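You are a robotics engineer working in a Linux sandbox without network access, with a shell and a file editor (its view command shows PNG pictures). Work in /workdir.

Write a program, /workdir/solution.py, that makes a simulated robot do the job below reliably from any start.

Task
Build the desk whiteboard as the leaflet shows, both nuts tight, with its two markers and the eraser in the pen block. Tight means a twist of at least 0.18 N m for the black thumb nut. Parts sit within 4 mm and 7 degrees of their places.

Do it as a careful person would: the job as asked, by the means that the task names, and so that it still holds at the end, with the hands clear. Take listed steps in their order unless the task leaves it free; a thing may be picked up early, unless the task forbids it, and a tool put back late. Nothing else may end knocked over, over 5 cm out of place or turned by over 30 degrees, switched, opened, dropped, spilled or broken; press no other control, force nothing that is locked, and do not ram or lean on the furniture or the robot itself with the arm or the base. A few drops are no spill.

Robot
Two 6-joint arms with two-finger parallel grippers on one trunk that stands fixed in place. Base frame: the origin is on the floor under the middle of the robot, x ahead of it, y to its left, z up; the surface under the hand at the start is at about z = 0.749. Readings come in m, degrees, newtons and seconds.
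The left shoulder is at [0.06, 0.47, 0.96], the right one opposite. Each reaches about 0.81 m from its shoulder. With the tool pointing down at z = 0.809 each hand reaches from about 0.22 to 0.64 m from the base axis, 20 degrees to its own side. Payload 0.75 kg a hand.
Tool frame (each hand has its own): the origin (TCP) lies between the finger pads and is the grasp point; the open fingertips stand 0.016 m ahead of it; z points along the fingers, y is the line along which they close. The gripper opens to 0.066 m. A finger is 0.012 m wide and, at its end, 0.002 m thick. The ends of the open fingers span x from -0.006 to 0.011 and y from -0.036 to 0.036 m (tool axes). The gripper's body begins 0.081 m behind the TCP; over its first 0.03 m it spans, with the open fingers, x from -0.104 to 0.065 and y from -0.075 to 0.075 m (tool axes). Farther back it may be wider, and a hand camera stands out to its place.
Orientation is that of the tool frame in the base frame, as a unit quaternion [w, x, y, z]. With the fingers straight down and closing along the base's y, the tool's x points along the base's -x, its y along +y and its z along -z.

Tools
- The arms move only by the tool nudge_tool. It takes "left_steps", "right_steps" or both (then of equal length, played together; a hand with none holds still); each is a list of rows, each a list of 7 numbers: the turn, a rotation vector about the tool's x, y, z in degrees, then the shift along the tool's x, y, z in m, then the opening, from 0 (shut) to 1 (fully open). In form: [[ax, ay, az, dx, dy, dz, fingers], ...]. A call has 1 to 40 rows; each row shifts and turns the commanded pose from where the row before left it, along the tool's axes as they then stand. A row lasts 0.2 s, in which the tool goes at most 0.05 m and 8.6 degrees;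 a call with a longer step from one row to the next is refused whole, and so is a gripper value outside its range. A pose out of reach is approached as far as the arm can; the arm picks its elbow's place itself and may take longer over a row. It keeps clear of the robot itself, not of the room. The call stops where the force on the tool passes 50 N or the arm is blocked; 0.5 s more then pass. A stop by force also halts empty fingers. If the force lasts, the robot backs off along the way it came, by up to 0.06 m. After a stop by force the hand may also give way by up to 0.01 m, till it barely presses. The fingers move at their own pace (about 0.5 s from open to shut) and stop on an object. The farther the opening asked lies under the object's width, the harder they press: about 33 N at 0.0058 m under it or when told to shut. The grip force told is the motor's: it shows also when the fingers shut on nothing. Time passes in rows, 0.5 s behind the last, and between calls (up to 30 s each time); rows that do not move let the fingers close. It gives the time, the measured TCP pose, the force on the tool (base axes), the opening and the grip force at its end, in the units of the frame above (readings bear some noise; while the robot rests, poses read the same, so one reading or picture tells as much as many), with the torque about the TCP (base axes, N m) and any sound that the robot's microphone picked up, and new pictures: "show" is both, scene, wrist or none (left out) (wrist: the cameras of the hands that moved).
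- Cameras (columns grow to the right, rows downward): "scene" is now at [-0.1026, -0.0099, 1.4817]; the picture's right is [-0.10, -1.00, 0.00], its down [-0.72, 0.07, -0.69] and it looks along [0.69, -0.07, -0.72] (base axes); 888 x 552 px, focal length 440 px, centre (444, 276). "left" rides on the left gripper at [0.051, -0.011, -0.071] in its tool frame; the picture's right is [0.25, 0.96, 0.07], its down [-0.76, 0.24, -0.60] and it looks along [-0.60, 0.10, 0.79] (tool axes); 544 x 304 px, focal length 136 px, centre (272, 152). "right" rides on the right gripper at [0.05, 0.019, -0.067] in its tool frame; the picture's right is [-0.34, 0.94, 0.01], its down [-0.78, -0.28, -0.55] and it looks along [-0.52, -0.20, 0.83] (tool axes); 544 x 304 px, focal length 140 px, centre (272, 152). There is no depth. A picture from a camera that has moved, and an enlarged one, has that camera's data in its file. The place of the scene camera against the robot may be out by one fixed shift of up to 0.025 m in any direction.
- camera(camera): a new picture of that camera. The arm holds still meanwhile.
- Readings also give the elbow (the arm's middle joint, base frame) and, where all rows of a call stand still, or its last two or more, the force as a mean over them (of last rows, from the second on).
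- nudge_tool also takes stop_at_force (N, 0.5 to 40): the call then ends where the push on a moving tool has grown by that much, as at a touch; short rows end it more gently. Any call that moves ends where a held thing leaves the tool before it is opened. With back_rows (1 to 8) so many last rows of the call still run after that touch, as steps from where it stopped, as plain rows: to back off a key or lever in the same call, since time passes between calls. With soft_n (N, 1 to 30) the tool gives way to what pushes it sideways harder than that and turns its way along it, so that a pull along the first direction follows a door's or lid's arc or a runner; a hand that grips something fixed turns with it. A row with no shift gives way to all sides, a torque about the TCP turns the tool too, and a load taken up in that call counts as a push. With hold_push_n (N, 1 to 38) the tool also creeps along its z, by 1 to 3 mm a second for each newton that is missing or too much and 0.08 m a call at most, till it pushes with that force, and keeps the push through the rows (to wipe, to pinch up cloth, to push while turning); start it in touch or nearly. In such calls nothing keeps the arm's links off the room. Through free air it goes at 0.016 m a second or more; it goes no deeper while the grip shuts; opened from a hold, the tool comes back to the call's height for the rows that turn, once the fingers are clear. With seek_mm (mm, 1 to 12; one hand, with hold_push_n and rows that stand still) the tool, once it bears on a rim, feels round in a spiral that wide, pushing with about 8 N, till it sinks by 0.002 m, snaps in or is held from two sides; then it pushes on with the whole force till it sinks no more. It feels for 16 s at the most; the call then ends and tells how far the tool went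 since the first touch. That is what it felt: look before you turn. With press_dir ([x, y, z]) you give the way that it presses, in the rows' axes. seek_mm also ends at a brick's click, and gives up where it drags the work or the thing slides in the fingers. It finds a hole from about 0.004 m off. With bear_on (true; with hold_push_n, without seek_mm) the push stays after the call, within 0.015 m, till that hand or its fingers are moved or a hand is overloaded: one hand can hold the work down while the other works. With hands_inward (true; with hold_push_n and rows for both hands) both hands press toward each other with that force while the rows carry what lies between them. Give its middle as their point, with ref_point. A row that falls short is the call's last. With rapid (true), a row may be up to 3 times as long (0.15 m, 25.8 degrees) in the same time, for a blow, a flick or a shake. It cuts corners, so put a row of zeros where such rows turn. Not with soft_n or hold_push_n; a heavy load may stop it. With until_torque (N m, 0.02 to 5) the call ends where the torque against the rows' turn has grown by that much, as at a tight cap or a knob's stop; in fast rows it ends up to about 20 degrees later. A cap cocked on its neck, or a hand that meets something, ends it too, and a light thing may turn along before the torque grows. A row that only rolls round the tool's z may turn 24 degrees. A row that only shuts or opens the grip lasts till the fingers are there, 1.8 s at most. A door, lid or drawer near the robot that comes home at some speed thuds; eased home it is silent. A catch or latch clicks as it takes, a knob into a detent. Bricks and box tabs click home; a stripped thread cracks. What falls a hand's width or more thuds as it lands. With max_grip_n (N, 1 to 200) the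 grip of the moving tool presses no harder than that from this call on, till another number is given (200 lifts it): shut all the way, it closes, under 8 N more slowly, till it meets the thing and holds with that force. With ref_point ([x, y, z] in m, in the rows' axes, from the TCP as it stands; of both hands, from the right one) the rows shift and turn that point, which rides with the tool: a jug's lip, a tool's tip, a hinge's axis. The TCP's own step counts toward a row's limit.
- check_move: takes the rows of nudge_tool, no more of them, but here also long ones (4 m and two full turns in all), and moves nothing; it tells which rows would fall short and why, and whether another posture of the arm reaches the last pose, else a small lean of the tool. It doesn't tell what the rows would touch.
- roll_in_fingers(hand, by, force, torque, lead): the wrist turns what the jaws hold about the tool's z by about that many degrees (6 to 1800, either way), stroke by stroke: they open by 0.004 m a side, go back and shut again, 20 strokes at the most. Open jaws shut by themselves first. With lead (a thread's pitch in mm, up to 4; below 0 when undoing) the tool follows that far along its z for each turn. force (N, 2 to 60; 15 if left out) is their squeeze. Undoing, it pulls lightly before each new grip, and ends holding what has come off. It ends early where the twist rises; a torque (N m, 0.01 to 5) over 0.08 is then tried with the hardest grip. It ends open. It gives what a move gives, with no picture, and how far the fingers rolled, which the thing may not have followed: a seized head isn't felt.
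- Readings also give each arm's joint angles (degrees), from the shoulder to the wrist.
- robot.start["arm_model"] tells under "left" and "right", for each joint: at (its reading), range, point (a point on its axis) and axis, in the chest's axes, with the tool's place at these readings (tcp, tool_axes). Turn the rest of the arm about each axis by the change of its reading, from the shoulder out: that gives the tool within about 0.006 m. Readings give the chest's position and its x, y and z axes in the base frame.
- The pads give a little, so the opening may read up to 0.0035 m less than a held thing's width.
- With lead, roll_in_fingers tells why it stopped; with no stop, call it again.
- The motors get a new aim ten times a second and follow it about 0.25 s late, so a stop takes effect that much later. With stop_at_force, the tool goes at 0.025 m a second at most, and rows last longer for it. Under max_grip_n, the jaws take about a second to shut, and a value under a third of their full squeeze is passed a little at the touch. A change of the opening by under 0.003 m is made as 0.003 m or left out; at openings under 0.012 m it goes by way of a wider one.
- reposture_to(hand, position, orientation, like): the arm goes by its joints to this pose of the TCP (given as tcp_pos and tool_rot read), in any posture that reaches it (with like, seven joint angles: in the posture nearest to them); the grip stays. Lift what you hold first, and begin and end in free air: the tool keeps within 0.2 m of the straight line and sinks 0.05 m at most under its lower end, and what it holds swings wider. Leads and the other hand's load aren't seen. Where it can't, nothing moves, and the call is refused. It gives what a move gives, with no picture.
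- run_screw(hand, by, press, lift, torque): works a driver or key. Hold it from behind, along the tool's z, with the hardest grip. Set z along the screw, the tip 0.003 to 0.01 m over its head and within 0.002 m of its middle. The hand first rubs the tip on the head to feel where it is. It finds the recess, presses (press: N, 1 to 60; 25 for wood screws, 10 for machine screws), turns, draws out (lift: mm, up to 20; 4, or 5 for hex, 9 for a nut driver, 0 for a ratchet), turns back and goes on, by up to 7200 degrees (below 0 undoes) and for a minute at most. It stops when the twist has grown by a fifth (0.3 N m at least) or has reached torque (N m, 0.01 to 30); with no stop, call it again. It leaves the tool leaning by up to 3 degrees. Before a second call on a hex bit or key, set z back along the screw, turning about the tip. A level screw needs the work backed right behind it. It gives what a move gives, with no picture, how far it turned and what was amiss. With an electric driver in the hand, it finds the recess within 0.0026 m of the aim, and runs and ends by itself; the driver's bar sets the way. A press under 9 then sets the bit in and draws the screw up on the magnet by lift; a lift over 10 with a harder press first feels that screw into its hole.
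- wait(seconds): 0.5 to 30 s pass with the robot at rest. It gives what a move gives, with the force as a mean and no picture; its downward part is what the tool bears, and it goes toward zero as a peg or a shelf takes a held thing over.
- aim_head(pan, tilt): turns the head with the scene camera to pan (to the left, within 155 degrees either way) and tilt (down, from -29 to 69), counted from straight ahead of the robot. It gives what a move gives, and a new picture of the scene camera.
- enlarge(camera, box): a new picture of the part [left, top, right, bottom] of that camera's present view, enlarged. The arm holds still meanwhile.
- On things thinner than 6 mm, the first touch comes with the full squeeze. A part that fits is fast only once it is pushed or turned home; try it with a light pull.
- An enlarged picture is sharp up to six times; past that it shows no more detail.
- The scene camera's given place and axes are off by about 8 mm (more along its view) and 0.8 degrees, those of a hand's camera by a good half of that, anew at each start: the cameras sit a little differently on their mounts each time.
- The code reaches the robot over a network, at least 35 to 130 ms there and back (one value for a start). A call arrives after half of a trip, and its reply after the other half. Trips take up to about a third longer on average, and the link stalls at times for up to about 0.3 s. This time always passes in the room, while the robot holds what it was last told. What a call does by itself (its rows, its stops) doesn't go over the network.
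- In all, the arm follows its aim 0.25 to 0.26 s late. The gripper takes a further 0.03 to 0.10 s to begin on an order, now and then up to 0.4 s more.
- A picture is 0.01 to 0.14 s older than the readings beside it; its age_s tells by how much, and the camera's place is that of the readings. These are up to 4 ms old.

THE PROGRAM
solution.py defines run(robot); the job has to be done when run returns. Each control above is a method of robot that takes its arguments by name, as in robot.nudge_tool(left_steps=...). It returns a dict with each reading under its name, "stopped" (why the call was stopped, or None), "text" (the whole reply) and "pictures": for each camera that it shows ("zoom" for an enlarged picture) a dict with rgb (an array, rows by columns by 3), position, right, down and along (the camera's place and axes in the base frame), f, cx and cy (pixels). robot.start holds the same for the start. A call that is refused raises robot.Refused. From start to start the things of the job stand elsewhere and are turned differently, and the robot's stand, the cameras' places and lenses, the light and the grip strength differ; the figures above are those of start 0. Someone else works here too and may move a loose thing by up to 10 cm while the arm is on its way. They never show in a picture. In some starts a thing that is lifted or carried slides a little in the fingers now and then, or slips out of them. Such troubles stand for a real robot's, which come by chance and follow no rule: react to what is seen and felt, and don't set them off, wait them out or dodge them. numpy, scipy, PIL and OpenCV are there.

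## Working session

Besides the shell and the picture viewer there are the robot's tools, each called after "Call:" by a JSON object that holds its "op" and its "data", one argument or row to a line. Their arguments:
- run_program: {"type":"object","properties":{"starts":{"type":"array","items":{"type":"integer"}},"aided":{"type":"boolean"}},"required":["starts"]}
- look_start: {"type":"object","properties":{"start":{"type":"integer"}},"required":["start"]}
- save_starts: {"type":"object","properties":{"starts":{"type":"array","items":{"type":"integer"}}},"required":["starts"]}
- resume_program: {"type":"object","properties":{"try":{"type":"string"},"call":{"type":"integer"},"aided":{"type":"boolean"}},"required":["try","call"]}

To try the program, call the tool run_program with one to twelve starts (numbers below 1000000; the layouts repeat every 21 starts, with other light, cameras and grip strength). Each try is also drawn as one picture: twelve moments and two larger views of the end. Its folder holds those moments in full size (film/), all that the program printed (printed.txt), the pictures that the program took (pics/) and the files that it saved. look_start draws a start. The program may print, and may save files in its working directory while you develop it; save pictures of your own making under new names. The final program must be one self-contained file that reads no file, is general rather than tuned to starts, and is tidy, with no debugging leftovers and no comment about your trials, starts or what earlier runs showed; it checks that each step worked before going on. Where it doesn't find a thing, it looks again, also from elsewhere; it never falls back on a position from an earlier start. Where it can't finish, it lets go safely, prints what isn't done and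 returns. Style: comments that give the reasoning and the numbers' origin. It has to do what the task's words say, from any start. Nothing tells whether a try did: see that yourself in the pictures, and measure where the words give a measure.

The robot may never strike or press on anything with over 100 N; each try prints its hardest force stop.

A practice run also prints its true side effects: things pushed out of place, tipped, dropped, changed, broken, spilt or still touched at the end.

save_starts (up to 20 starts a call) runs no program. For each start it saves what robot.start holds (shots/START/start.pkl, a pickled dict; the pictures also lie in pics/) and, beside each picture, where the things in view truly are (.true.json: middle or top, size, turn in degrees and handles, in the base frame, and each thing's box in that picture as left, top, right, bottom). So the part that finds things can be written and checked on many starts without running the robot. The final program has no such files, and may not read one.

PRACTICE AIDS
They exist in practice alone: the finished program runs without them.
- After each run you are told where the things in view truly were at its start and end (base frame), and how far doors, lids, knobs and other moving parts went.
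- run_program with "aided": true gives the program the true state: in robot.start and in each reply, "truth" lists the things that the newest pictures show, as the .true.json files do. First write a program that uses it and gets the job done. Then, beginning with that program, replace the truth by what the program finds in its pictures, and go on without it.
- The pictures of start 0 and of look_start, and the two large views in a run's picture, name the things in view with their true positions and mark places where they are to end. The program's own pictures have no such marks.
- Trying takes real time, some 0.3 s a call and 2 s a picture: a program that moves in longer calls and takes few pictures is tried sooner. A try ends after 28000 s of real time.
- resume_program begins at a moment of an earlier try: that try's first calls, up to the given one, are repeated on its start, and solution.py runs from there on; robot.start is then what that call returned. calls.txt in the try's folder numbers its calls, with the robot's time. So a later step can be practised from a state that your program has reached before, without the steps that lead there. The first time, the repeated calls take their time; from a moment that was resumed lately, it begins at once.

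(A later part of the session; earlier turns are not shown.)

```bash
cd /workdir && cat src/g_finding.py
```

```text
# ----------------------------------------------------------------------------
# Finding things. Every way in which a part can lie on the desk is tried at
# every spot of its colour; the edges in the picture then pick among these.
# ----------------------------------------------------------------------------
# Ranges of log(red / green), log(blue / green) and log(green), less those of the framing board in the
# same picture, which takes out the light and the camera's cast. They reach 3.5 standard deviations each way.
COLOURS = {"post": (0.03, 0.23, -0.32, 0.12, -3, 0.5), "rail": (0, 0.14, 0.03, 0.2, -1.4, -0.25),
           "cork": (0.2, 0.6, -0.8, -0.07, -1.6, 0), "panel": (0.015, 0.16, -0.09, 0.12, -0.6, 0.8),
           "bar": (0.02, 0.15, 0, 0.13, -0.8, 0.4), "sign": (0.05, 0.52, -4, -0.52, -1.2, 0.7),
           "block": (-3, -0.4, -0.22, 0.45, -1.4, 0.45), "eraser": (-3, -0.35, -1.5, 0, -1.2, 0.5),
           "nut": (-0.02, 0.17, -0.04, 0.22, -3, -0.62), "blue marker": (-1.2, 0.3, 0.5, 2, -1.8, -0.3),
           "red marker": (0.65, 2.5, -1.6, 0.9, -2.2, -0.6)}
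STANDING, LYING, UPSIDE_DOWN, ON_END = np.eye(3), ry(90 * DEG), ry(math.pi), rx(90 * DEG)
# The faces that a part may rest on, each with the turn (degrees) after which it looks the same again.
RESTS = {post_shape: [(STANDING, 90), (LYING, 360)], rail_shape: [(STANDING, 180)],
         cork_shape: [(STANDING, 180), (LYING, 180)], panel_shape: [(STANDING, 180), (LYING, 180)],
         bar_shape: [(STANDING, 180), (LYING, 180)], sign_shape: [(STANDING, 180), (LYING, 360)],
         nut_shape: [(STANDING, 1), (LYING, 360)], block_shape: [(STANDING, 180), (LYING, 360)],
         marker_shape: [(STANDING, 1), (LYING, 360)], eraser_shape: [(STANDING, 180), (LYING, 360), (ON_END, 360)]}
# Turns that hardly change a part's outline: a close look at groove, holes, pegs, collar or felt tells them apart.
LOOKALIKES = {post_shape: [rz(k * 90 * DEG) for k in (1, 2, 3)], rail_shape: [LYING], sign_shape: [UPSIDE_DOWN],
              nut_shape: [UPSIDE_DOWN], block_shape: [rz(math.pi), UPSIDE_DOWN, rx(math.pi)],
              eraser_shape: [LYING, UPSIDE_DOWN, LYING.T]}
DESK = (-300, 170, -480, 480)      # where parts may lie (x0, x1, y0, y1): 10 cm round the board, or to the desk's edge


def plain_post_shape(shape):
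    """A post without its groove, whose many lines would fit any long edge."""
    shape.box(0, 0, 0, POST_BODY, 18, 18)
    shape.rod(0, 0, POST_BODY, POST_LENGTH, 3, rings=())


def tones(rgb):
    red, green, blue = np.moveaxis(np.log(rgb + 8), -1, 0)
    return np.stack([red - green, blue - green, green], -1)


def hull_corners(T, hull):
    return apply(T, hull[:3] + hull[3:] * np.array(list(itertools.product(SIDES, repeat=3))))


def core(part):
    """The box of a part that has its colour: its body, or a marker's cap."""
    return part.shape.hulls[int(part.recipe is marker_shape)]


def turn_per_mm(hull):
    """The turns about a box's axes that move its corners by 1 mm."""
    return np.minimum(1 / np.hypot(hull[[4, 5, 3]], hull[[5, 3, 4]]), 0.06)


class Clues:
    """The colours and edges in a picture, outside of the things that are known already."""

    BINS = 12
    SIDES = unit(np.array([v for v in itertools.product((-3, -1, 1, 3), repeat=3) if np.abs(v).sum() < 6]))

    def __init__(self, cell, picture, known):
        self.picture, eye = picture, picture.camera.T[:3, 3]
        spots = cell.spot(*np.mgrid[-210:100:15, -370:380:15, 1:2].reshape(3, -1))
        spots = spots[picture.shows(spots) & unhidden(eye, spots, known)]
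        if len(spots) > 25:
            picture.camera.cast = np.median(tones(picture.sample(picture.project(spots)[0])), axis=0)
        self.tones = tones(cv2.blur(picture.smooth, (3, 3))) - picture.camera.cast
        self.covered = np.pad(np.zeros(picture.size[::-1] - 2, np.uint8), 1, constant_values=2)
        for body in known:
            for hull in body.shape.hulls[body in (cell.board, cell.foot):]:      # parts may lie on their plates
                uv, depth = picture.project(hull_corners(body.T, grown(hull, 0.7)))
                if depth.min() > 10:
                    cv2.fillConvexPoly(self.covered, cv2.convexHull(np.rint(uv).astype(np.int32)), 1 + (body is not cell.board))
        self.distances = None

    def edge_distances(self):
        """For each direction of an edge, how far every pixel is from one."""
        if self.distances is None:
            image = cv2.GaussianBlur(self.picture.smooth, (0, 0), 0.8)
            dx, dy = (cv2.Sobel(image, cv2.CV_32F, *order) for order in ((1, 0), (0, 1)))
            limit = 8 * (3.5 + 2.5 * self.picture.grain)
            found = cv2.Canny((8 * dx).astype(np.int16), (8 * dy).astype(np.int16), limit, 2 * limit, L2gradient=True)
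            v, u = np.nonzero(found & (self.covered < 2))
            slope = np.angle(-((dx[v, u] + 1j * dy[v, u]) ** 2).sum(1)) / (2 * math.pi) * self.BINS
            self.distances = np.zeros((self.BINS,) + found.shape, np.float32)
            for k in range(self.BINS):
                near = np.abs((slope - k + self.BINS / 2) % self.BINS - self.BINS / 2) < 0.95
                plain = np.ones_like(found)
                plain[v[near], u[near]] = 0
                self.distances[k] = cv2.distanceTransform(plain, cv2.DIST_L2, 3)
        return self.distances

    def pixels(self, q):
        lens, depth = self.picture, np.maximum(q[2], 1)
        u, v = (np.clip(float(lens.f) * q[k] / depth + float(lens.centre[k] + 0.5), 0, lens.size[k] - 1).astype(np.int32)
                for k in (0, 1))
        return v * int(lens.size[0]) + u

    def in_camera(self, T, points, shift=1):
        C = (inverse(self.picture.camera.T) @ T)[:, :3].astype(np.float32)
        return C.transpose(1, 0, 2) @ np.column_stack([points, np.full(len(points), shift)]).T.astype(np.float32)

    def colour_map(self, part):
        """1 where a pixel has the part's colour, -1 where it has another, 0 where something known is in the way."""
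        limits = np.array(COLOURS[part.name], float)
        match = cv2.inRange(self.tones, limits[::2], limits[1::2])
        match = cv2.morphologyEx(cv2.medianBlur(match, 3), cv2.MORPH_CLOSE, np.ones((7, 7), np.uint8))
        return np.where(self.covered, 0, np.where(match, 1, -1)).astype(np.int8).ravel()

    def colour(self, colours, T, points):
        return colours[self.pixels(self.in_camera(T, points))].mean(1)

    def edges(self, T, pieces, shown, blur):
        """For each pose, how much more often than by chance these edge pieces have an edge within about blur mm."""
        q, d = self.in_camera(T, pieces[:, :3]), self.in_camera(T, pieces[:, 3:6], 0)
        across = np.array([d[i] * q[j] - d[j] * q[i] for i, j in ((1, 2), (2, 0), (0, 1))])
        q += across * (pieces[:, 7].astype(np.float32) / np.sqrt((across * across).sum(0) + 1e-6))
        k = (np.arctan2(-across[0], across[1]) * (self.BINS / math.pi) + (self.BINS + 0.5)).astype(np.int32) % self.BINS
        pixels = self.pixels(q)
        off = self.edge_distances().reshape(self.BINS, -1)[k, pixels] / (float(blur * self.picture.f) / np.maximum(q[2], 1) + 0.5)
        side = (np.einsum("nji,nj->ni", T[:, :3, :3], self.picture.camera.T[:3, 3] - T[:, :3, 3]) @ self.SIDES.T).argmax(1)
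        return ((1 / (1 + off ** 2) ** 2 - 0.25) * (shown[side] & (self.covered.ravel()[pixels] < 2))).mean(1)

    def resting_poses(self, cell, part, colours, area, R, period):
        """Poses on a grid over the area, fine enough for no edge to be more than about 2 mm off."""
        hull, found = core(part), []
        xy = np.mgrid[area[0]:area[1]:3.0, area[2]:area[3]:3.0].reshape(2, -1).T
        on_plate, on_board = ((np.abs(xy - b.shape.hulls[0, :2] / cell.scale) < b.shape.hulls[0, 3:5] / cell.scale).all(1)
                              for b in (cell.foot, cell.board))
        middles = cell.spot(*xy.T, PLATE * on_plate + BOARD * (on_board - 1.0))
        middles += EZ * ((hull[:3] - part.shape.corners) @ R[2]).max()
        middles = middles[colours[self.pixels(self.in_camera(np.eye(4)[None], middles))[0]] >= 0]
        ends = hull[:3] + np.outer((-0.8, -0.3, 0.3, 0.8), hull[3:] * (np.arange(3) == hull[3:].argmax()))
        for yaw in np.arange(0, period * DEG, 4 / np.linalg.norm((R * hull[3:])[:2])):
            T = poses(middles - rz(yaw) @ R @ hull[:3], np.broadcast_to(rz(yaw) @ R, (len(middles), 3, 3)))
            found.append(T[self.colour(colours, T, ends) > 0.2].astype(np.float32))
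        return np.vstack(found)

    def candidates(self, cell, part, area):
        """For each face that the part may rest on, level or leaning: the few poses that the picture favours most."""
        hull, colours = core(part), self.colour_map(part)
        pieces = made(plain_post_shape, cell.scale).pieces if part.recipe is post_shape else part.shape.pieces
        taken = joined([boxes_of([b for b in cell.resting() if b is not cell.board]),
                        placed(cell.board.T, surroundings(cell.scale)[1:5])])
        inside = hull[:3] + hull[3:] * RANDOM.uniform(-0.8, 0.8, (24, 3))
        odds = 1 / np.sqrt(pieces[:, 14])
        pieces = pieces[RANDOM.choice(len(pieces), 200, p=odds / odds.sum())]
        shown = np.array([~part.shape.hides(1e4 * side, pieces[:, :3], -0.06) for side in self.SIDES]) | (pieces[:, 7] != 0)
        for R, period in RESTS[part.recipe]:
            T = self.resting_poses(cell, part, colours, area, R, period)
            globals().get("COUNTS", []).append(len(T))  #DEV
            if not len(T):
                continue
            for few, keep in ((30, 10000), (120, 1500)):
                score = [self.edges(T[k:k + 2000], pieces[:few], shown[:, :few], 3.5) for k in range(0, len(T), 2000)]
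                T = T[np.argsort(-np.concatenate(score))[:keep]]
            T = T[clearance(placed(T, hull[None]), taken, 1) > -5]
            for leaning in (0, 1) if len(T) else ():
                T = self.apart(T.astype(float), part, 3, 24)
                steps = np.r_[1, 1, 0, turn_per_mm(hull) * np.maximum(np.abs(R[2]), 1.5 * leaning)]
                for blur in (4, 4, 3, 3, 3, 2, 2, 1.5, 1.5)[4 - 4 * leaning:]:
                    move = RANDOM.normal(size=(16, len(T), 6)) * steps * 0.45 * blur * (RANDOM.random((16, len(T), 6)) < 0.6)
                    move[0] = 0
                    turn = Rotation.from_rotvec(move[..., 3:].reshape(-1, 3)).as_matrix().reshape(16, -1, 3, 3)
                    tried = shifted(T @ poses(hull[:3] - turn @ hull[:3], turn), move[..., :3]).reshape(-1, 4, 4)
                    score = self.edges(tried, pieces, shown, blur) + 0.1 * self.colour(colours, tried, inside)
                    T = tried.reshape(16, -1, 4, 4)[score.reshape(16, -1).argmax(0), range(len(T))]
                T = T[np.argsort(-score.reshape(16, -1).max(0))]
                yield R is not STANDING, leaning, self.apart(T, part, 5, 4)

    @staticmethod
    def apart(T, part, by, count):
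        spots, kept = T[:, :3, :3] @ part.shape.corners.T + T[:, :3, 3:], []
        left = np.arange(len(T))
        while len(left) and len(kept) < count:
            kept.append(left[0])
            left = left[np.linalg.norm(spots[left] - spots[left[0]], axis=1).max(1) > by]
        return T[kept]


def come_to_rest(cell, part, eye):
    """One picture leaves the distance open: slide the part along the line of sight till something bears it."""
    floors = cell.scale * spans((-200, -105, 335, 365, 0, 4), (-195, -181, -210, -130, 0, 5))      # of the holders
    bearers = placed(cell.board.T, np.vstack([surroundings(cell.scale)[0], cell.board.shape.hulls[[0, 5, 6]],
                                              cell.foot.shape.hulls[0], floors]))
    T = shifted(np.tile(part.T, (200, 1, 1)), np.linspace(-30, 30, 200)[:, None] * unit(part.middle - eye))
    free = np.flatnonzero(clearance(placed(T, part.shape.hulls), bearers, 2) > -0.15)
    if len(free):
        part.T = T[free[-1]]


def depth_doubt(body, eye, mm):
    """Covariance of a shift along the line of sight."""
    sight = np.r_[mm * unit(body.middle - eye.T[:3, 3]), 0, 0, 0]
    return np.outer(sight, sight)


def best_pose(part, guesses, pictures, others, prior, tries=4):
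    """Fit the part from each of the guesses, and leave it at the best; prior(part) is the doubt of a guess."""
    results = []
    for T in guesses:
        part.T = T
        fit = Fit(pictures, [part], others, {part: prior(part)}, tries=tries, rounds=2 + (tries > 4), spacing=5)
        merit = fit.merit(chance=0.45)
        # Most parts stand as they will in the end, so any other attitude has to fit clearly better.
        results.append((merit - 0.6 * math.sqrt(abs(merit)) * (part.T[2, 2] < 0.6), fit, part.T))
    globals().get("MERITS", []).append([(round(r[0], 1), round(r[1].support()[0], 2)) for r in results])  #DEV
    merit, fit, part.T = max(results, key=lambda result: result[0])
    return merit, fit


def lying_doubt(part, mm, leaning=1):
    """Covariance of a part whose corners may be so many mm off."""
    turns = mm * turn_per_mm(core(part)) / DEG * np.maximum(np.abs(part.T[2, :3]), leaning)
    return doubt_about(part, part.T @ pose(core(part)[:3]), spread(mm, turns))


def lookalikes(part, T):
    turns = [STANDING] + LOOKALIKES.get(part.recipe, [])
    return [T @ turned_about(np.eye(4), part.shape.middle if part.recipe is eraser_shape else core(part)[:3] * EZ, R)
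            for R in turns]


def search(cell, part, picture, area):
    """Put the part where the picture most likely shows it in that area; tells whether it does show there."""
    part.found = False
    known, eye = cell.occluders(), picture.camera.T[:3, 3]
    best = 0, 0, part.T, True
    for fallen, leaning, guesses in Clues(cell, picture, known).candidates(cell, part, area):
        guesses = [T for guess in guesses for T in lookalikes(part, guess)]
        best_pose(part, guesses, [picture], known, lambda p: lying_doubt(p, 1.5, leaning))
        merit, fit = best_pose(part, lookalikes(part, part.T), [picture], known, lambda p: lying_doubt(p, 2.5, leaning), 8)
        come_to_rest(cell, part, eye)
        merit *= 1 - 0.2 * leaning       # the freedom to lean would improve any fit a little
        best = max(best, (merit, fit.least_support(part), part.T, bool(leaning)), key=lambda found: found[0])
        if fit.support()[0] > 0.72 and merit > 6:
            break
    merit, support, part.T, part.sways = best
    part.found = merit > (8 if part.recipe is post_shape else 2.2) and support > 0.42
    cell.robot.say("  search", part.name, "m %.1f s %.2f" % (merit, support), part.found, "lean" * part.sways, np.rint(apply(inverse(cell.board.T), part.middle) / cell.scale), "up", part.T[:3, 2])  #DEV
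    globals()["LAST"] = best  #DEV
    return part.found


def colour_share(cell, part, T, picture):
    """How much of the part, if it had this pose, would show in its colour."""
    hull, limits = core(part), np.array(COLOURS[part.name])
    points = apply(T, hull[:3] + hull[3:] * RANDOM.uniform(-0.75, 0.75, (300, 3)))
    seen = picture.shows(points) & unhidden(picture.camera.T[:3, 3], points, [b for b in cell.things() if b is not part])
    found = tones(picture.sample(picture.project(points)[0])) - picture.camera.cast
    return (((found > limits[::2] - 0.02) & (found < limits[1::2] + 0.02)).all(1) & seen).sum() / max(seen.sum(), 1)


def evident(cell, part, fit):
    """Whether a fit has found the part itself: print, grain and shadows have edges as well, but not its colour."""
    cell.robot.say("    evident %.2f %.2f colour %.2f" % (fit.support(part)[0], fit.least_support(part), colour_share(cell, part, part.T, fit.probes[0].picture) if fit.probes else -1))  #DEV
    return (fit.support(part)[0] > (0.52 if fit.least_support(part) > 0.45 else 0.72)
            and (part.recipe is post_shape or colour_share(cell, part, part.T, fit.probes[0].picture) > 0.5))


def area_about(cell, part, by):
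    x, y, _ = apply(inverse(cell.board.T), part.middle) / cell.scale
    return x - by, x + by, y - by, y + by


def foot_guesses(picture, most):
    """Where the foot may lie, turned by at most so many degrees: it is the one dark oblong on the desk."""
    grid = np.moveaxis(np.mgrid[200:900:4, -560:560:4, 775:776], 0, -1)[:, :, 0]
    shade = tones(picture.sample(picture.project(grid)[0]))[..., 2]
    yaws, contrast = np.arange(-most, most + 1, 2) * DEG, []
    for yaw in yaws:
        xy = np.moveaxis(np.mgrid[-180:181:4, -180:181:4], 0, -1) @ rz(yaw)[:2, :2]
        out = np.concatenate([xy, -xy], -1) - (66, 146, 66, 146)
        masks = [out.max(-1) < -6] + [(out[..., k] > 0) & (out.max(-1) < 18) for k in range(4)]
        inside, *rims = (cv2.filter2D(shade, -1, mask / mask.sum()) for mask in masks)
        contrast.append((np.min(rims, axis=0) + np.mean(rims, axis=0) / 2 - 1.5 * inside) * picture.shows(grid, 60))
    contrast = np.array(contrast)
    for _ in range(4):
        k, i, j = best_of(-contrast)
        contrast[max(k - 6, 0):k + 7, max(i - 8, 0):i + 8, max(j - 8, 0):j + 8] = 0
        yield grid[i, j, :2], rz(yaws[k])


def follow_foot(cell, picture=None):
    """The foot only lies on the board: a few newtons slide it, and a knock may swing it far round."""
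    def support(mm, degrees, tries):
        return Fit([picture], [foot], cell.occluders(), {foot: sliding(mm, degrees)}, tries=tries, spacing=6).support()[0]

    foot, before = cell.foot, cell.foot.T
    picture = picture or cell.snap(cell.eye, around(corners(foot), 10))
    found = [(support(3, 1.2, 12), foot.T)]
    if found[0][0] < 0.5:
        foot.T = before
        picture = cell.snap(cell.eye, around(corners(foot), 130))
        for xy, R in [(before[:2, 3], before[:3, :3]), *foot_guesses(picture, 60)]:
            foot.T = pose((*xy, before[2, 3]), R)
            support(12, 4, 30)
            found.append((support(3, 1.2, 12) - 0.05, foot.T))
    best, foot.T = max(found, key=lambda option: option[0])
    cell.robot.say("    foot", tw(before, foot.T)[[0, 1, 5]], tw(cell.board.T, foot.T)[[0, 1, 5]], *("%.2f" % f[0] for f in found))  #DEV
    if best < 0.35:
        foot.T = before
        raise Setback("the foot is not to be made out")


def find_board(cell):
    """Find the foot; the board's own edges then place the scene camera against it."""
    picture, told, fixtures = cell.snap(cell.eye), cell.eye.T, [cell.foot, cell.board]
    for xy, R in foot_guesses(picture, 30):
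        cell.board.T = pose((*xy, 749 + BOARD), R)
        cell.eye.T = told
        for seen, share in (([cell.foot], 1), ([cell.foot], 0.5), (fixtures, 0.4), (fixtures, 0.2)):
            # Turning the camera about the foot keeps the foot, which is placed already, where it is in the picture.
            doubt = doubt_about(cell.eye, cell.foot.T, spread(7, [1.5, 1.5, 3.5])) + depth_doubt(cell.foot, cell.eye, 35)
            fit = Fit([picture], seen, fixtures, {cell.eye: share ** 2 * doubt}, tries=30, spacing=4)
        cell.robot.say("  board", xy, fit.support())  #DEV
        if fit.support()[0] > 0.5:
            cell.board.found = True
            return
    raise Setback("the framing board with the foot is not to be seen")


def panorama(cell):
    """The whole desk, put together from six enlarged pictures."""
    lens = cell.eye.lens
    wide, high = (lens.size // 3).tolist()
    top = int(np.clip(lens.project(cell.spot(-40, 0, 20))[0][1] - high, 0, high))
    tiles = [[cell.robot.enlarge(camera="scene", box=[u, v, u + wide, v + high])["pictures"]["zoom"]
              for u in (0, wide, 2 * wide)] for v in (top, top + high)]
    return Picture({**tiles[0][0], "rgb": np.vstack([np.hstack([t["rgb"] for t in row]) for row in tiles])}, cell.eye)


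def look_over(cell, picture):
    """See that the loose parts still lie where they did, and look for those that don't."""
    loose, known = [p for p in cell.parts if p.parent is cell.board], cell.occluders()
    for part in loose:
        if part.found:
            before = part.local
            fit = Fit([picture], [part], known, {part: lying_doubt(part, 0.6)}, tries=3, rounds=2, spacing=5)
            part.local = before
            if fit.least_support(part) < 0.36 and fit.support()[1] > 15:
                part.lose()
                cell.robot.say("  gone", part.name, "%.2f %d" % fit.support(), "%.2f" % fit.least_support(part))  #DEV
    for part in loose:
        if not part.found:
            # Posts mirror the desk and have no colour of their own: far from their last place, much passes for one.
            last = part.local
            search(cell, part, picture, area_about(cell, part, 190) if part.recipe is post_shape else DESK)
            if not part.found or any(norm(part.middle - spot) < 12 for spot in part.mirages):
                part.found, part.local = False, last


def look_again(cell):
    picture = panorama(cell)
    cell.follow_board(picture)
    follow_foot(cell, picture)
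    look_over(cell, picture)


def first_look(cell):
    find_board(cell)
    picture, fixtures = panorama(cell), cell.things()
    Fit([picture], fixtures, fixtures, {cell.eye: doubt_about(cell.eye, cell.foot.T, spread(2, 0.5))}, spacing=6)
    cell.parts = [Part(name, recipe, cell.scale, cell.board) for name, recipe in KIT]
    for part in cell.parts:
        part.T = pose(cell.spot(0, 350, 0))       # the search for the posts begins round their holders
    for _ in range(2):
        look_over(cell, picture)
    for part in cell.parts:
        if part.recipe is post_shape and not part.found:
            part.haunts = [pose(cell.spot(x, 350, 0)) for x in (40, -40)]
    cell.robot.fitlog("first", Fit([picture], cell.things(), cell.things(), {}, tries=1), [picture], big=True)  #DEV


def look_at(cell, points, part=None):
    """Bring a hand's camera close to these points, on another side than the scene camera and out of its way."""
    middle, eye, options = points.mean(0), cell.eye.T[:3, 3], []
    rays = (points[:8, None] + unit(eye - points[:8])[:, None] * np.arange(50, 500, 50)[:, None]).reshape(-1, 3)
    rays, others = placed(np.eye(4), np.hstack([rays, 0 * rays + 15])), [b for b in cell.resting() if b is not part]
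    for arm in cell.arms:
        q = cell.viewpoints(arm, middle, (110, 210), 32, 1200)
        q = q[np.argsort(np.abs(q - arm.planned).max(1))[:30]]
        places = (forward(arm.base, q) @ arm.camera.local)[:, :3, 3]
        for posture, place, room in zip(q, places, clearance(arm_boxes(arm.base, q, OPEN), rays)):
            cost = (4 * (1 - unhidden(place, points, others).mean()) + 1.5 * (room < 0) + norm(place - middle) / 100
                    + 2 * (unit(place - middle) @ unit(eye - middle)) ** 2 + 0.5 * np.abs(posture - arm.planned).max())
            options.append((cost + max(38 - posture[2] / DEG, 0) / 10, arm, posture))
    if not options:
        raise Setback("no hand's camera gets near enough")
    _, arm, posture = min(options, key=lambda option: option[0])
    cell.park(cell.other(arm))
    arm.opening = OPEN
    cell.go(arm, posture)
    cell.robot.tag = "look"  #DEV
    cell.survey({}, [(arm.camera, None)])
    return arm


def inspect(cell, part):
    """Measure a loose part from two sides, which also shows the way round that it lies."""
    arm = look_at(cell, corners(part), part)
    views = [(cell.eye, around(corners(part), 10)), (arm.camera, around(corners(part), 22), 3)]
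    size = part.shape.high - part.shape.low
    if part.recipe in (post_shape, rail_shape):
        ends = apply(part.T, part.shape.middle + np.outer(SIDES, (size / 2 - 15) * (size == size.max())))
        end = ends[0] if part.recipe is post_shape else min(ends, key=lambda end: norm(end - arm.camera.T[:3, 3]))
        views.append((arm.camera, around(end, 25), 4))
    pictures, others = cell.still_pictures(views), cell.occluders()

    def fitted(guesses):
        fit = best_pose(part, guesses, pictures, others, lambda p: lying_doubt(p, 2) + depth_doubt(p, cell.eye, 5), 8)[1]
        cell.robot.fitlog("inspect " + part.name, fit, pictures, "%s least %.3f hand %.3f %s" % ([int(m[0]) for m in MERITS[-1]], fit.least_support(part), fit.support(part, arm.camera)[0], tw(before, part.T)))  #DEV
        return min(fit.least_support(part), fit.support(part, arm.camera)[0])

    before, leaning = part.T, part.sways
    support = fitted(lookalikes(part, before))
    if leaning or support < 0.55:
        guesses, area = [part.T], area_about(cell, part, 40)
        for picture in pictures[:2]:
            if search(cell, part, picture, area):
                guesses += lookalikes(part, part.T)
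        support = fitted(guesses)
    if support < 0.44:
        part.T = before
        part.mirages.append(part.middle)
        part.lose()
        raise Setback(f"the {part.name} is not where it was seen")
    part.found, part.haunts = True, []


def seek(cell, part, views):
    """Look for a part with the hands' cameras, first where the scene camera can't see."""
    spots = cell.spot(*np.mgrid[DESK[0] + 50:DESK[1] - 30:20, DESK[2] + 40:DESK[3] - 30:20, 8:9].reshape(3, -1))
    spots = spots[clearance(placed(poses(spots, np.tile(STANDING, (len(spots), 1, 1))), np.zeros((1, 6))),
                            cell.obstacles()) > 5]
    worth = 1.0 + 30 * ~unhidden(cell.eye.T[:3, 3], spots, cell.resting() + [cell.DECK])
    for spot in part.mirages:
        worth += 200 * (np.linalg.norm((spots - spot)[:, :2], axis=1) < 40)
    close = np.linalg.norm(spots[:, None] - spots, axis=2) < 70
    for _ in range(views):
        near = close[np.argmax(close @ worth)]
        targets = spots[RANDOM.choice(len(spots), 16, p=near * worth / (near @ worth))]
        worth[near] *= 0.3
        try:
            arm = look_at(cell, targets)
        except Setback:
            continue
        picture = cell.snap(arm.camera, around(targets, np.ptp(part.shape.corners, axis=0).max() / 2), 3)
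        if search(cell, part, picture, DESK):
            break
        worth[picture.shows(spots, 25) & unhidden(arm.camera.T[:3, 3], spots, cell.occluders())] *= 0.01
    for arm in cell.arms:
        cell.park(arm)
```

```bash
cd /workdir && cat src/h_plan.py src/i_jobs.py
```

```text
# ----------------------------------------------------------------------------
# Choosing grips. The frame stands at the edge of the arms' reach, so the hands
# have to lean, and a part can often not be built in with the grip (or the arm)
# that takes it up. It then changes hands in the air.
# ----------------------------------------------------------------------------
HOVER = 30.0          # a part is brought this high over where it goes in, and measured there
HANDS_APART = 14.0
SWING_STEP = 8        # degrees that a row turns a nut by
ROOMY, SNUG = 15.0, 9.0       # how much wider than a part the fingers are to take it, and to let it go
# Tool axes for closing along a part's x, y or z, before it is leant about that line.
CLOSING = {"x": rz(90 * DEG) @ ry(math.pi), "y": ry(math.pi), "z": rx(90 * DEG) @ ry(90 * DEG)}
# How the open fingers may come round a part: extra opening, tilt and yaw (degrees) against the square grip, cost.
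# Where room or reach is short they come askew, and the part turns between them as they shut.
APPROACHES = [(ROOMY, 0, 0, 0), (SNUG, 0, 0, 1), (SNUG, 12, 0, 2), (SNUG, -12, 0, 2), (SNUG, 0, 33, 6), (SNUG, 0, -33, 6)]
Taking = collections.namedtuple("Taking", "cost arm posture grip square width span opening building")


class Grips:
    """The ways to hold a part: tool poses in its frame (turns x grips), with widths and costs."""

    def __init__(self, part):
        scale, rows = part.shape.scale, []
        for closing, width, point, cost in GRIP_POINTS[part.recipe]:
            # The cork's thin edges are taken deep, or a small slide would lose them. A shallow grip is for flat things.
            depths = ((4 * (width == CORK), 0), (-3, 3))
            for lean, roll, (depth, dislike) in itertools.product(range(0, 360, 15), (0, math.pi), depths):
                T = pose(scale * np.array(point), CLOSING[closing] @ ry(lean * DEG) @ rz(roll)) @ pose(depth * EZ - PAD)
                rows.append((T, scale * width, cost + dislike, depth >= 0))
        T, self.width, self.cost, self.deep = (np.array(column) for column in zip(*rows))
        self.turns = np.array([turned_about(np.eye(4), part.shape.middle * EZ, R) for R in TURNS[part.recipe]])
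        self.T = self.turns[:, None] @ T


def along_y(closing, width, z, ys, reach, cost=0.0):
    """Grip points along a part; one that is reach off the middle costs 1, as the weight then twists it."""
    return [(closing, width, (0, y, z), cost + (y / reach) ** 2) for y in ys]


GRIP_POINTS = {
    post_shape: [(c, 18, (0, 0, z), ((z - 110) / 60) ** 2) for c in "xy" for z in (45, 80, 110, 140, 175)],
    rail_shape: [p for c in "xz" for p in along_y(c, RAIL, RAIL / 2, (0, 20, 40, 65), 40)],
    cork_shape: along_y("x", 6, CORK - 11, (0, 25, 50, 75, 105), 50) + along_y("z", CORK, CORK / 2, (0, 20, 40, 60), 35),
    panel_shape: along_y("x", 6, PANEL - 11, (0, 25, 50, 75), 35),
    bar_shape: along_y("x", 20, BAR / 2, (0, 15, 45, 70), 35) + along_y("z", BAR, BAR / 2, (0, 15, 45), 35, 1),
    sign_shape: along_y("x", 12.3, 25, (0, 18, 34), 30) + along_y("z", 27, 22.5, (0, 12), 30, 0.5),
    nut_shape: [("y", 26, (0, 0, 10.5), 0)],
    block_shape: along_y("x", 36, 18, (0, 30, -30, 55, -55, 75, -75, 90, -90), 50),
    marker_shape: [("y", 13.3, (0, 0, z), abs(z - 75) / 30) for z in (50, 78, 98)],
    eraser_shape: (along_y("x", 25.6, 22, (0, 18), 20) + along_y("y", 59.6, 22, (0,), 20, 1)
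                   + along_y("z", 32, 16, (0, 18), 20, 0.5)),
}
# The turns that leave a part as good as it was.
ONE_WAY, TWO_WAYS = [np.eye(3)], [np.eye(3), rz(math.pi)]
FOUR_WAYS, ROUND = TWO_WAYS + [rx(math.pi), ry(math.pi)], [rz(k * 15 * DEG) for k in range(24)]
TURNS = {post_shape: ONE_WAY, rail_shape: FOUR_WAYS, cork_shape: FOUR_WAYS, panel_shape: FOUR_WAYS,
         bar_shape: TWO_WAYS, sign_shape: TWO_WAYS, nut_shape: ROUND, block_shape: ONE_WAY,
         marker_shape: ROUND, eraser_shape: TWO_WAYS}


def rate(arm, ways, gaps, fixed, flips=SIDES, least=1.5):
    """Cost (inf: no good) and first posture of each way, which is a few tool poses along one movement."""
    shape, ways = ways.shape[:-3], ways.reshape((-1,) + ways.shape[-3:])
    gaps = np.broadcast_to(gaps, shape).ravel()
    best, first = np.full(len(ways), np.inf), np.zeros((len(ways), 6))
    for flip in flips:
        q = backward(arm.base, ways, flip)
        spare, room = ease(q).min(1), np.full(len(q), least + 12.0)
        swing = np.abs(np.diff(q, axis=1)).max((1, 2))
        left = np.flatnonzero((spare > 2) & (swing < 50 * DEG))
        for k in range(q.shape[1])[::-1]:
            boxes = arm_boxes(arm.base, q[left, k], gaps[left])
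            extra = 0 if k else 4        # free travel ends at the first pose, some millimetres off
            room[left] = np.minimum(room[left], clearance(boxes, fixed, least + 12 + extra) - extra)
            left = left[room[left] > least]
        left = left[np.minimum(own_room(q[left, 0]), own_room(q[left, -1])) > 3]
        stretch = np.maximum(38 - q[left, :, 2].min(1) / DEG, 0) / 3
        cost = stretch + 12 / spare[left] + 5 / (room[left] - least + 1) + swing[left] + 0.3 * (flip < 0)
        better = cost < best[left]
        best[left[better]], first[left[better]] = cost[better], q[left[better], 0]
    return best.reshape(shape), first.reshape(shape + (6,))


def best_swing(cell, nut, width):
    """The arm and the tool poses (nut's frame) of the clockwise stroke that gets on fastest, and its stand-off."""
    fixed, options = cell.obstacles(without=[nut]), []
    turns = poses(np.zeros(3), about(2, -np.arange(0, 360, SWING_STEP) * DEG))
    for arm, lean, flip in itertools.product(cell.arms, range(-90, 91, 15), SIDES):
        # Leaning fingers take hold higher up, or their lower corners would sweep the bar.
        T = turns @ pose((10.5 + 3.3 * math.sin(abs(lean) * DEG)) * EZ, CLOSING["y"] @ ry(lean * DEG)) @ pose(-PAD)
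        cost, q = rate(arm, nut.T @ np.stack([back(T), T], 1), width, fixed, (flip,))
        at = backward(arm.base, nut.T @ T, flip)
        work, cost = effort(np.roll(at, -1, 0) - at), np.maximum(cost, np.roll(cost, -1))
        work = np.where((cost < 7) & (work < 90), work + 2 * cost, np.inf)
        # Shutting the fingers and coming to rest take as long as 150 mm of effort. A stroke has three steps or more.
        pace = ((150 + np.cumsum([np.roll(work, -k) for k in range(17)], 0)) / np.arange(1, 18)[:, None])[2:]
        steps, k = best_of(pace)
        if pace[steps, k] < np.inf:
            options.append((pace[steps, k] + (lean / 15) ** 2, arm, np.roll(T, -k, 0)[:steps + 4], q[k]))
    if not options:
        raise Setback("no hand can turn the nut")
    return min(options, key=lambda option: option[0])[1:]


class Plan:
    """What each grip on a part is worth to each arm, for taking it up and for building it in."""

    def __init__(self, cell, job):
        self.cell, self.job, self.part = cell, job, job.part
        self.grips = grips = Grips(job.part)
        self.fixed = cell.obstacles(without=[job.part])
        self.own = placed(np.eye(4), job.part.shape.hulls)
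        self.cost = np.where(clearance(hand_boxes(grips.T[0], grips.width + ROOMY), self.own) > 5, grips.cost, np.inf)
        self.building = {arm: self.cost + self.rate_building(arm, grips.T, grips.width)[0].min(0) for arm in cell.arms}

    def stand_off(self, T, width):
        """Where the hand waits before these grips: far enough back for the errors of free travel."""
        by = np.full(T.shape[:-2] + (1,), 42.0)
        for _ in range(4):
            by += 15 * (clearance(hand_boxes(back(T, by), width + ROOMY), self.own) < 12).reshape(by.shape)
        return back(T, by)

    def rate_building(self, arm, T, width):
        """Cost, first posture and the best of the job's ways to end (height over the seat, pitch)."""
        job, shape = self.job, T.shape[:-2]
        best, first, end = np.full(shape, np.inf), np.zeros(shape + (6,)), np.zeros(shape + (2,))
        away = inverse(T[0]) @ self.stand_off(T[0], width)
        for low, pitch, dislike in job.endings():
            way = [job.guide(h, low, pitch) @ T for h in np.linspace(job.depth + HOVER, low, 3 + int(job.depth / 50))]
            way = np.stack(way[:-1] + [way[-1] @ away, back(way[-1], 20), way[-1]], -3)
            cost, q = rate(arm, way, np.minimum(width + SNUG, OPEN), self.fixed)
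            better = cost + dislike < best
            best[better], first[better], end[better] = cost[better] + dislike, q[better], (low, pitch)
        return best, first, end

    def takings(self):
        """The ways to take the part up, the cheapest first."""
        grips, found = self.grips, []
        square, away = self.part.T @ grips.T, inverse(grips.T[0]) @ self.stand_off(grips.T[0], grips.width)
        pads = (square @ pose(PAD))[..., :3, 3]
        for roomy, tilt, yaw, dislike in APPROACHES:
            if found and min(taking.cost for taking in found) < dislike + 3:
                break
            T = square @ turned_about(np.eye(4), PAD, rx(tilt * DEG))
            T = poses(pads - pads @ rz(-yaw * DEG), np.broadcast_to(rz(yaw * DEG), T[..., :3, :3].shape)) @ T
            cosine = np.minimum((T[..., :3, 1] * square[..., :3, 1]).sum(-1), 1)
            span = (grips.width + 14 * np.sqrt(1 - cosine ** 2)) / cosine      # a fingertip is 14 mm wide
            way, opening = np.stack([T @ away, up(T, self.job.lift), back(T, 15), T], -3), np.minimum(span + roomy, OPEN)
            extra = self.cost + np.where(span < OPEN - 5, dislike, np.inf)
            for failed in self.part.bad_grips:
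                extra += 4 * (np.abs((T - failed) * [50, 50, 50, 1]).max((-1, -2)) < 20)
            for arm in self.cell.arms:
                cost, q = rate(arm, way, opening, self.fixed)
                cost += extra
                found += [Taking(cost[k], arm, q[k], inverse(self.part.T) @ T[k], grips.T[k], grips.width[k[1]], span[k],
                                 opening[k], self.building[arm][k[1]])
                          for k in zip(cost.argmin(0), itertools.count()) if cost[k] < np.inf]
        return sorted(found, key=lambda taking: taking.cost)

    def outlook(self, holder=None):
        """What the whole job will roughly cost, or the rest of it from the grip of that arm."""
        changed = min(cost.min() for cost in self.building.values()) + (8 if self.part.recipe is not nut_shape else np.inf)
        if holder:
            return min(changed, self.rate_building(holder, self.grips.turns @ inverse(self.part.local), holder.gap)[0].min())
        return min((taking.cost + min(taking.building, changed) for taking in self.takings()), default=np.inf)

    def meeting(self, giver, held, width, worth):
        """The best hand-over from these grips: (cost, which of them, taker's grip, width, both postures)."""
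        taker = self.cell.other(giver)
        good = np.flatnonzero(self.grips.deep & (worth < worth.min() + 5))
        turn, grip = (k.ravel() for k in np.meshgrid(range(len(self.grips.turns)), good))
        T, widths = self.grips.T[turn, grip], self.grips.width[grip]
        leaving = joined([hand_boxes(back(held, by), width + ROOMY) for by in (0, 25, 50)])
        apart = np.minimum(*(clearance(hand_boxes(back(T, by), widths + ROOMY), leaving, 40) for by in (0, 35)))
        order = np.argsort(np.where(apart > HANDS_APART, worth[grip] + 40 / np.maximum(apart, 1), np.inf))
        for k in order[:min(6, (apart > HANDS_APART).sum())]:
            found = self.meeting_place(giver, taker, (held, T[k]), (width + ROOMY, widths[k] + ROOMY))
            if found:
                return 4 + worth[grip[k]] + 40 / apart[k] + 0.3 * found[0], T[k], widths[k], found[1:]
        return np.inf, None, None, None

    def meeting_place(self, giver, taker, grips, gaps, count=1200):
        # High over the desk, between the arms, in any attitude.
        R = Rotation.random(count, RANDOM).as_matrix()
        middle = RANDOM.uniform((360, -80, 1030), (470, 80, 1150), (count, 3))
        H = poses(middle - R @ (grips[0] + grips[1])[:3, 3] / 2, R)
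        # A long part is measured best when it lies across the scene camera's view.
        along = H[:, :3, np.argmax(self.part.shape.high - self.part.shape.low)]
        cost, postures = 4 * (along * unit(middle - self.cell.eye.T[:3, 3])).sum(1) ** 2, []
        for arm, G, gap in zip((giver, taker), grips, gaps):
            way = [H @ G, H @ self.stand_off(G, gap - ROOMY)]
            own, q = rate(arm, np.stack(way if arm is giver else way[::-1], -3), gap, self.fixed, least=25)
            # Turning the forearm over takes time, and a hand that points up hides nothing but strains nothing either.
            cost, postures = cost + own + 0.3 * np.abs(q[:, 3]) + 0.1 * np.abs(q[:, 5]), postures + [q]
            keep = np.isfinite(cost)
            H, cost, postures = H[keep], cost[keep], [q[keep] for q in postures]
        for k in np.argsort(cost)[:8]:
            a, b = (arm_boxes(arm.base, q[k], gap) for arm, q, gap in zip((giver, taker), postures, gaps))
            if clearance(a, b)[0] > HANDS_APART and clearance(placed(H[k], self.part.shape.hulls), self.fixed)[0] > 25:
                return cost[k], postures[0][k], postures[1][k]
        return None

    def onward(self, arm, held, width, patient):
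        """A hand-over that leads on from a grip; if patient, also by way of a grip that is then handed back."""
        found = self.meeting(arm, held, width, self.building[self.cell.other(arm)])
        worth = self.cost + RANDOM.uniform(0, 2, len(self.cost))
        for _ in range(12 if patient and found[0] == np.inf else 0):
            cost, *between = self.meeting(arm, held, width, worth)
            if cost < np.inf:
                cost += self.onward(self.cell.other(arm), *between[:2], False)[0]
            if cost < found[0]:
                found = (cost, *between)
            worth = self.cost + RANDOM.uniform(0, 4, len(self.cost))
        return found

    def first_grip(self):
        """The least cost of getting the part to its place, and the taking that leads there."""
        takings = self.takings()
        options = [(np.inf, None)] + [(taking.cost + taking.building, taking) for taking in takings]
        direct = min(option[0] for option in options)  #DEV
        for patient in (False, True) if self.part.recipe is not nut_shape else ():
            least = 6.5 + min(b.min() for b in self.building.values()) + 7 * patient
            for taking in takings[:4 if patient else 30]:
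                if taking.cost + least < min(option[0] for option in options):
                    options.append((taking.cost + self.onward(taking.arm, taking.square, taking.width, patient)[0], taking))
        cost, taking = min(options, key=lambda option: option[0])
        self.cell.robot.say("  plan", self.part.name, "direct %.1f take %.1f" % (direct, takings[0].cost if takings else np.inf), "build", np.array([b.min() for b in self.building.values()]), "best %.1f" % cost, *((taking.arm.name, apply(taking.grip, PAD), "z", taking.grip[:3, 2], "y", taking.grip[:3, 1], "span %.0f" % taking.span) if taking else ()))  #DEV
        return cost, taking


POST_PLAY = spread(0.2, [0.6, 0.6, 1])      # a post leans in its socket, by up to 3 mm at its top


class Job:
    """How one part is built in. Sizes are nominal; seat(h) is the part's pose h mm over its place."""

    DEPTH = 0.0        # how far it goes in
    THREAD = 0.0       # and how much farther it is screwed down
    SLIDES = (0,)      # how far it may slide by itself, where no hand fits any more
    GENTLE = 20.0      # a slide that is this long costs 1 in the choice of the grip
    PITCHES = (0,)     # by how many degrees the hand may tip up about the part, once its mates guide it
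    LIFT = 30.0        # how far it is raised straight when it is taken up
    LEAD_IN = (1.0, 1.0)     # how near, along the foot's x and y, its keys have to come
    WIGGLE = (1, 1, 0)       # how it may be shaken along the foot's axes when it hangs
    PRESS = 8.0        # the command goes this far past the seat; the arm gives about 0.7 N for each mm
    KEYS = [(0, 0, 0)]       # the spots of the part that meet their mates first

    def __init__(self, cell, part, mates, place):
        self.cell, self.part, self.mates, self.place = cell, part, mates, place
        self.depth, self.lift = cell.scale * self.DEPTH, self.LIFT

    def seat(self, height):
        return self.mates[0].T @ pose(self.cell.scale * self.place[:3, 3] + height * EZ, self.place[:3, :3])

    def endings(self):
        return [(low, pitch * DEG, (low / self.GENTLE) ** 2 + pitch / 25) for low in self.SLIDES for pitch in self.PITCHES]

    def guide(self, height, low, pitch):
        """The frame that the grip follows on the way in. The hand tips up over the last 60 mm."""
        return self.seat(height) @ pose(R=ry(pitch * np.clip(1 - (height - low) / 60, 0, 1)))

    def entry(self, end, side):
        """The way down to a height on which the part meets its mates: pairs of height and side step."""
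        return [(height, np.eye(4)) for height in np.linspace(self.depth + 3, end, 7)]

    def bearer(self):
        return self.mates[0]

    def keys(self, T):
        return apply(T, self.cell.scale * np.array(self.KEYS, float))

    def height(self):
        """How high the part's highest key is over its seat."""
        return (self.keys(self.part.T) - self.keys(self.seat(0)))[:, 2].max()

    def sideways(self, step=np.eye(4)):
        """How far its keys are off their way in, as a share of what the lead-ins take."""
        miss = (self.keys(self.part.T) - self.keys(self.seat(self.height()) @ step)) @ self.cell.foot.T[:3, :2]
        return np.linalg.norm(miss / self.LEAD_IN, axis=1).max()

    def loose_mates(self):
        """The parts that take this one, with how far they may have moved since they were last measured."""
        return {m: POST_PLAY if m.recipe is post_shape else spread([1 + m.sways] * 2 + [0.3], 0.3)
                for m in self.mates if m in self.cell.parts}


class RestJob(Job):
    """A part is set down on the framing board, to be taken up again."""

    PRESS, LEAD_IN, SLIDES, GENTLE = 2.5, (4.0, 4.0), (0, 4, 8), 2.5


class PostJob(Job):
    DEPTH, LIFT = SOCKET_TOP - PLATE, 45.0


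class SlatJob(Job):
    """Rails, cork and panel run down the grooves of both posts."""

    # Let go more than 30 mm up, a slat see-saws on the lower finger till its ends leave the grooves.
    SLIDES, PITCHES, KEYS = (0, 8, 16, 24), (0, 15, 25, 35), [(0, side * SPAN / 2, 0) for side in SIDES]
    WIGGLE = (1, 0.2, 0)       # lengthwise an end would jump its groove, which is 6 deep
    STEPS_ASIDE = (-1.6, 2.2)  # lengthwise there is 0.8 mm of play and no lead-in, so each end aims at mid-groove

    def __init__(self, cell, part, mates, place):
        super().__init__(cell, part, mates, place)
        self.depth = cell.scale * (self.DEPTH or POST_TOP - place[2, 3])

    def seat(self, height):
        z = self.cell.scale * (self.place[2, 3] - PLATE) + height
        left, right = (apply(post.T, z * EZ) for post in self.mates)
        across = left - right
        return pose((left + right) / 2, rz(math.atan2(-across[0], across[1])))

    def bearer(self):
        return self.cell.foot

    def splay(self):
        """How much farther apart the posts are at their tops than at their feet."""
        left, right = (apply(post.T, self.cell.scale * POST_BODY * EZ) for post in self.mates)
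        return norm(left - right) - 2 * self.cell.scale * POST_Y

    def entry(self, end, side):
        # The end on one side goes in first. It then takes its post along as far as the other end needs.
        first, second = self.STEPS_ASIDE + np.array(SIDES) * self.splay() / 2
        stations = np.array([(10, first, 3.2), (-2.5, first, 3.2), (-2.5, first, 3.2), (-2.5, second, 3.2),
                             (end - self.depth, second, 2), (end - self.depth, 0, 0)])
        rows = np.array([np.interp(range(17), (0, 4, 6, 9, 13, 16), column) for column in stations.T]).T
        return [(self.depth + z, pose(side * y * EY, rx(-side * roll * DEG))) for z, y, roll in rows]


class PanelJob(SlatJob):
    SLIDES, PITCHES = range(0, 57, 8), (0,)


class BarJob(SlatJob):
    DEPTH, SLIDES, PITCHES, KEYS = POST_LENGTH - POST_BODY, (0, 14), (0,), [(0, side * STUD_Y, 0) for side in SIDES]
    WIGGLE, STEPS_ASIDE = Job.WIGGLE, (0, 0)

    def entry(self, end, side):
        # Each hole has 1.5 mm of play, so both ends go on at once if the studs are the right way apart.
        return super().entry(end, side) if abs(self.splay()) > 2 else Job.entry(self, end, side)


class SignJob(Job):
    DEPTH, KEYS = PEG, [(0, side * 30, 0) for side in SIDES]


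class NutJob(Job):
    """A nut slides half way down its stud; there the thread begins."""

    THREAD = 5.0
    DEPTH, PRESS = POST_LENGTH - POST_BODY - BAR - THREAD, 3.0

    def loose_mates(self):
        # The stud itself is small and shiny, but the bar goes where it goes.
        post, bar = self.mates
        holes = apply(bar.T, self.cell.scale * np.array([(0, side * STUD_Y, BAR) for side in SIDES]))
        bar.T = shifted(bar.T, min(self.seat(-self.THREAD)[:3, 3] - holes, key=norm))
        bar.attach(post)
        return {post: POST_PLAY, bar: doubt_about(bar, self.seat(0), spread(0.4, [0.5, 0.5, 1]))}


class BlockJob(Job):
    DEPTH, KEYS = PIN_TOP - PLATE, [(0, side * PIN_Y, 0) for side in SIDES]


class MarkerJob(Job):
    DEPTH, LIFT = 24.0, 42.0


class EraserJob(Job):
    DEPTH, KEYS = 12.0, [(0, side * 29, 0) for side in SIDES]


# The leaflet, step by step: the part, how it goes in, the steps whose parts take it (none: the foot), its place on them.
STEPS = {
    "left post": ("post", PostJob, [], pose((FRAME_X, POST_Y, PLATE))),
    "right post": ("post", PostJob, [], pose((FRAME_X, -POST_Y, PLATE), rz(math.pi))),
    "lower rail": ("rail", SlatJob, ["left post", "right post"], pose(SOCKET_TOP * EZ)),
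    "cork": ("cork", SlatJob, ["left post", "right post"], pose((SOCKET_TOP + RAIL) * EZ)),
    "upper rail": ("rail", SlatJob, ["left post", "right post"], pose((SOCKET_TOP + RAIL + CORK) * EZ)),
    "panel": ("panel", PanelJob, ["left post", "right post"], pose((SOCKET_TOP + 2 * RAIL + CORK) * EZ)),
    "bar": ("bar", BarJob, ["left post", "right post"], pose(POST_TOP * EZ)),
    "sign": ("sign", SignJob, ["bar"], pose((BAR - PEG) * EZ)),
    "left nut": ("nut", NutJob, ["left post", "bar"], pose((0, STUD_Y - POST_Y, POST_BODY + BAR + NutJob.THREAD))),
    "right nut": ("nut", NutJob, ["right post", "bar"], pose((0, STUD_Y - POST_Y, POST_BODY + BAR + NutJob.THREAD))),
    "block": ("block", BlockJob, [], pose((PIN_X, 0, PLATE))),
    "eraser": ("eraser", EraserJob, ["block"], pose((0, POCKET_Y, BLOCK - EraserJob.DEPTH))),
    "blue marker": ("blue marker", MarkerJob, ["block"], pose((0, HOLE_YS[0], BLOCK - MarkerJob.DEPTH))),
    "red marker": ("red marker", MarkerJob, ["block"], pose((0, HOLE_YS[1], BLOCK - MarkerJob.DEPTH))),
}
```

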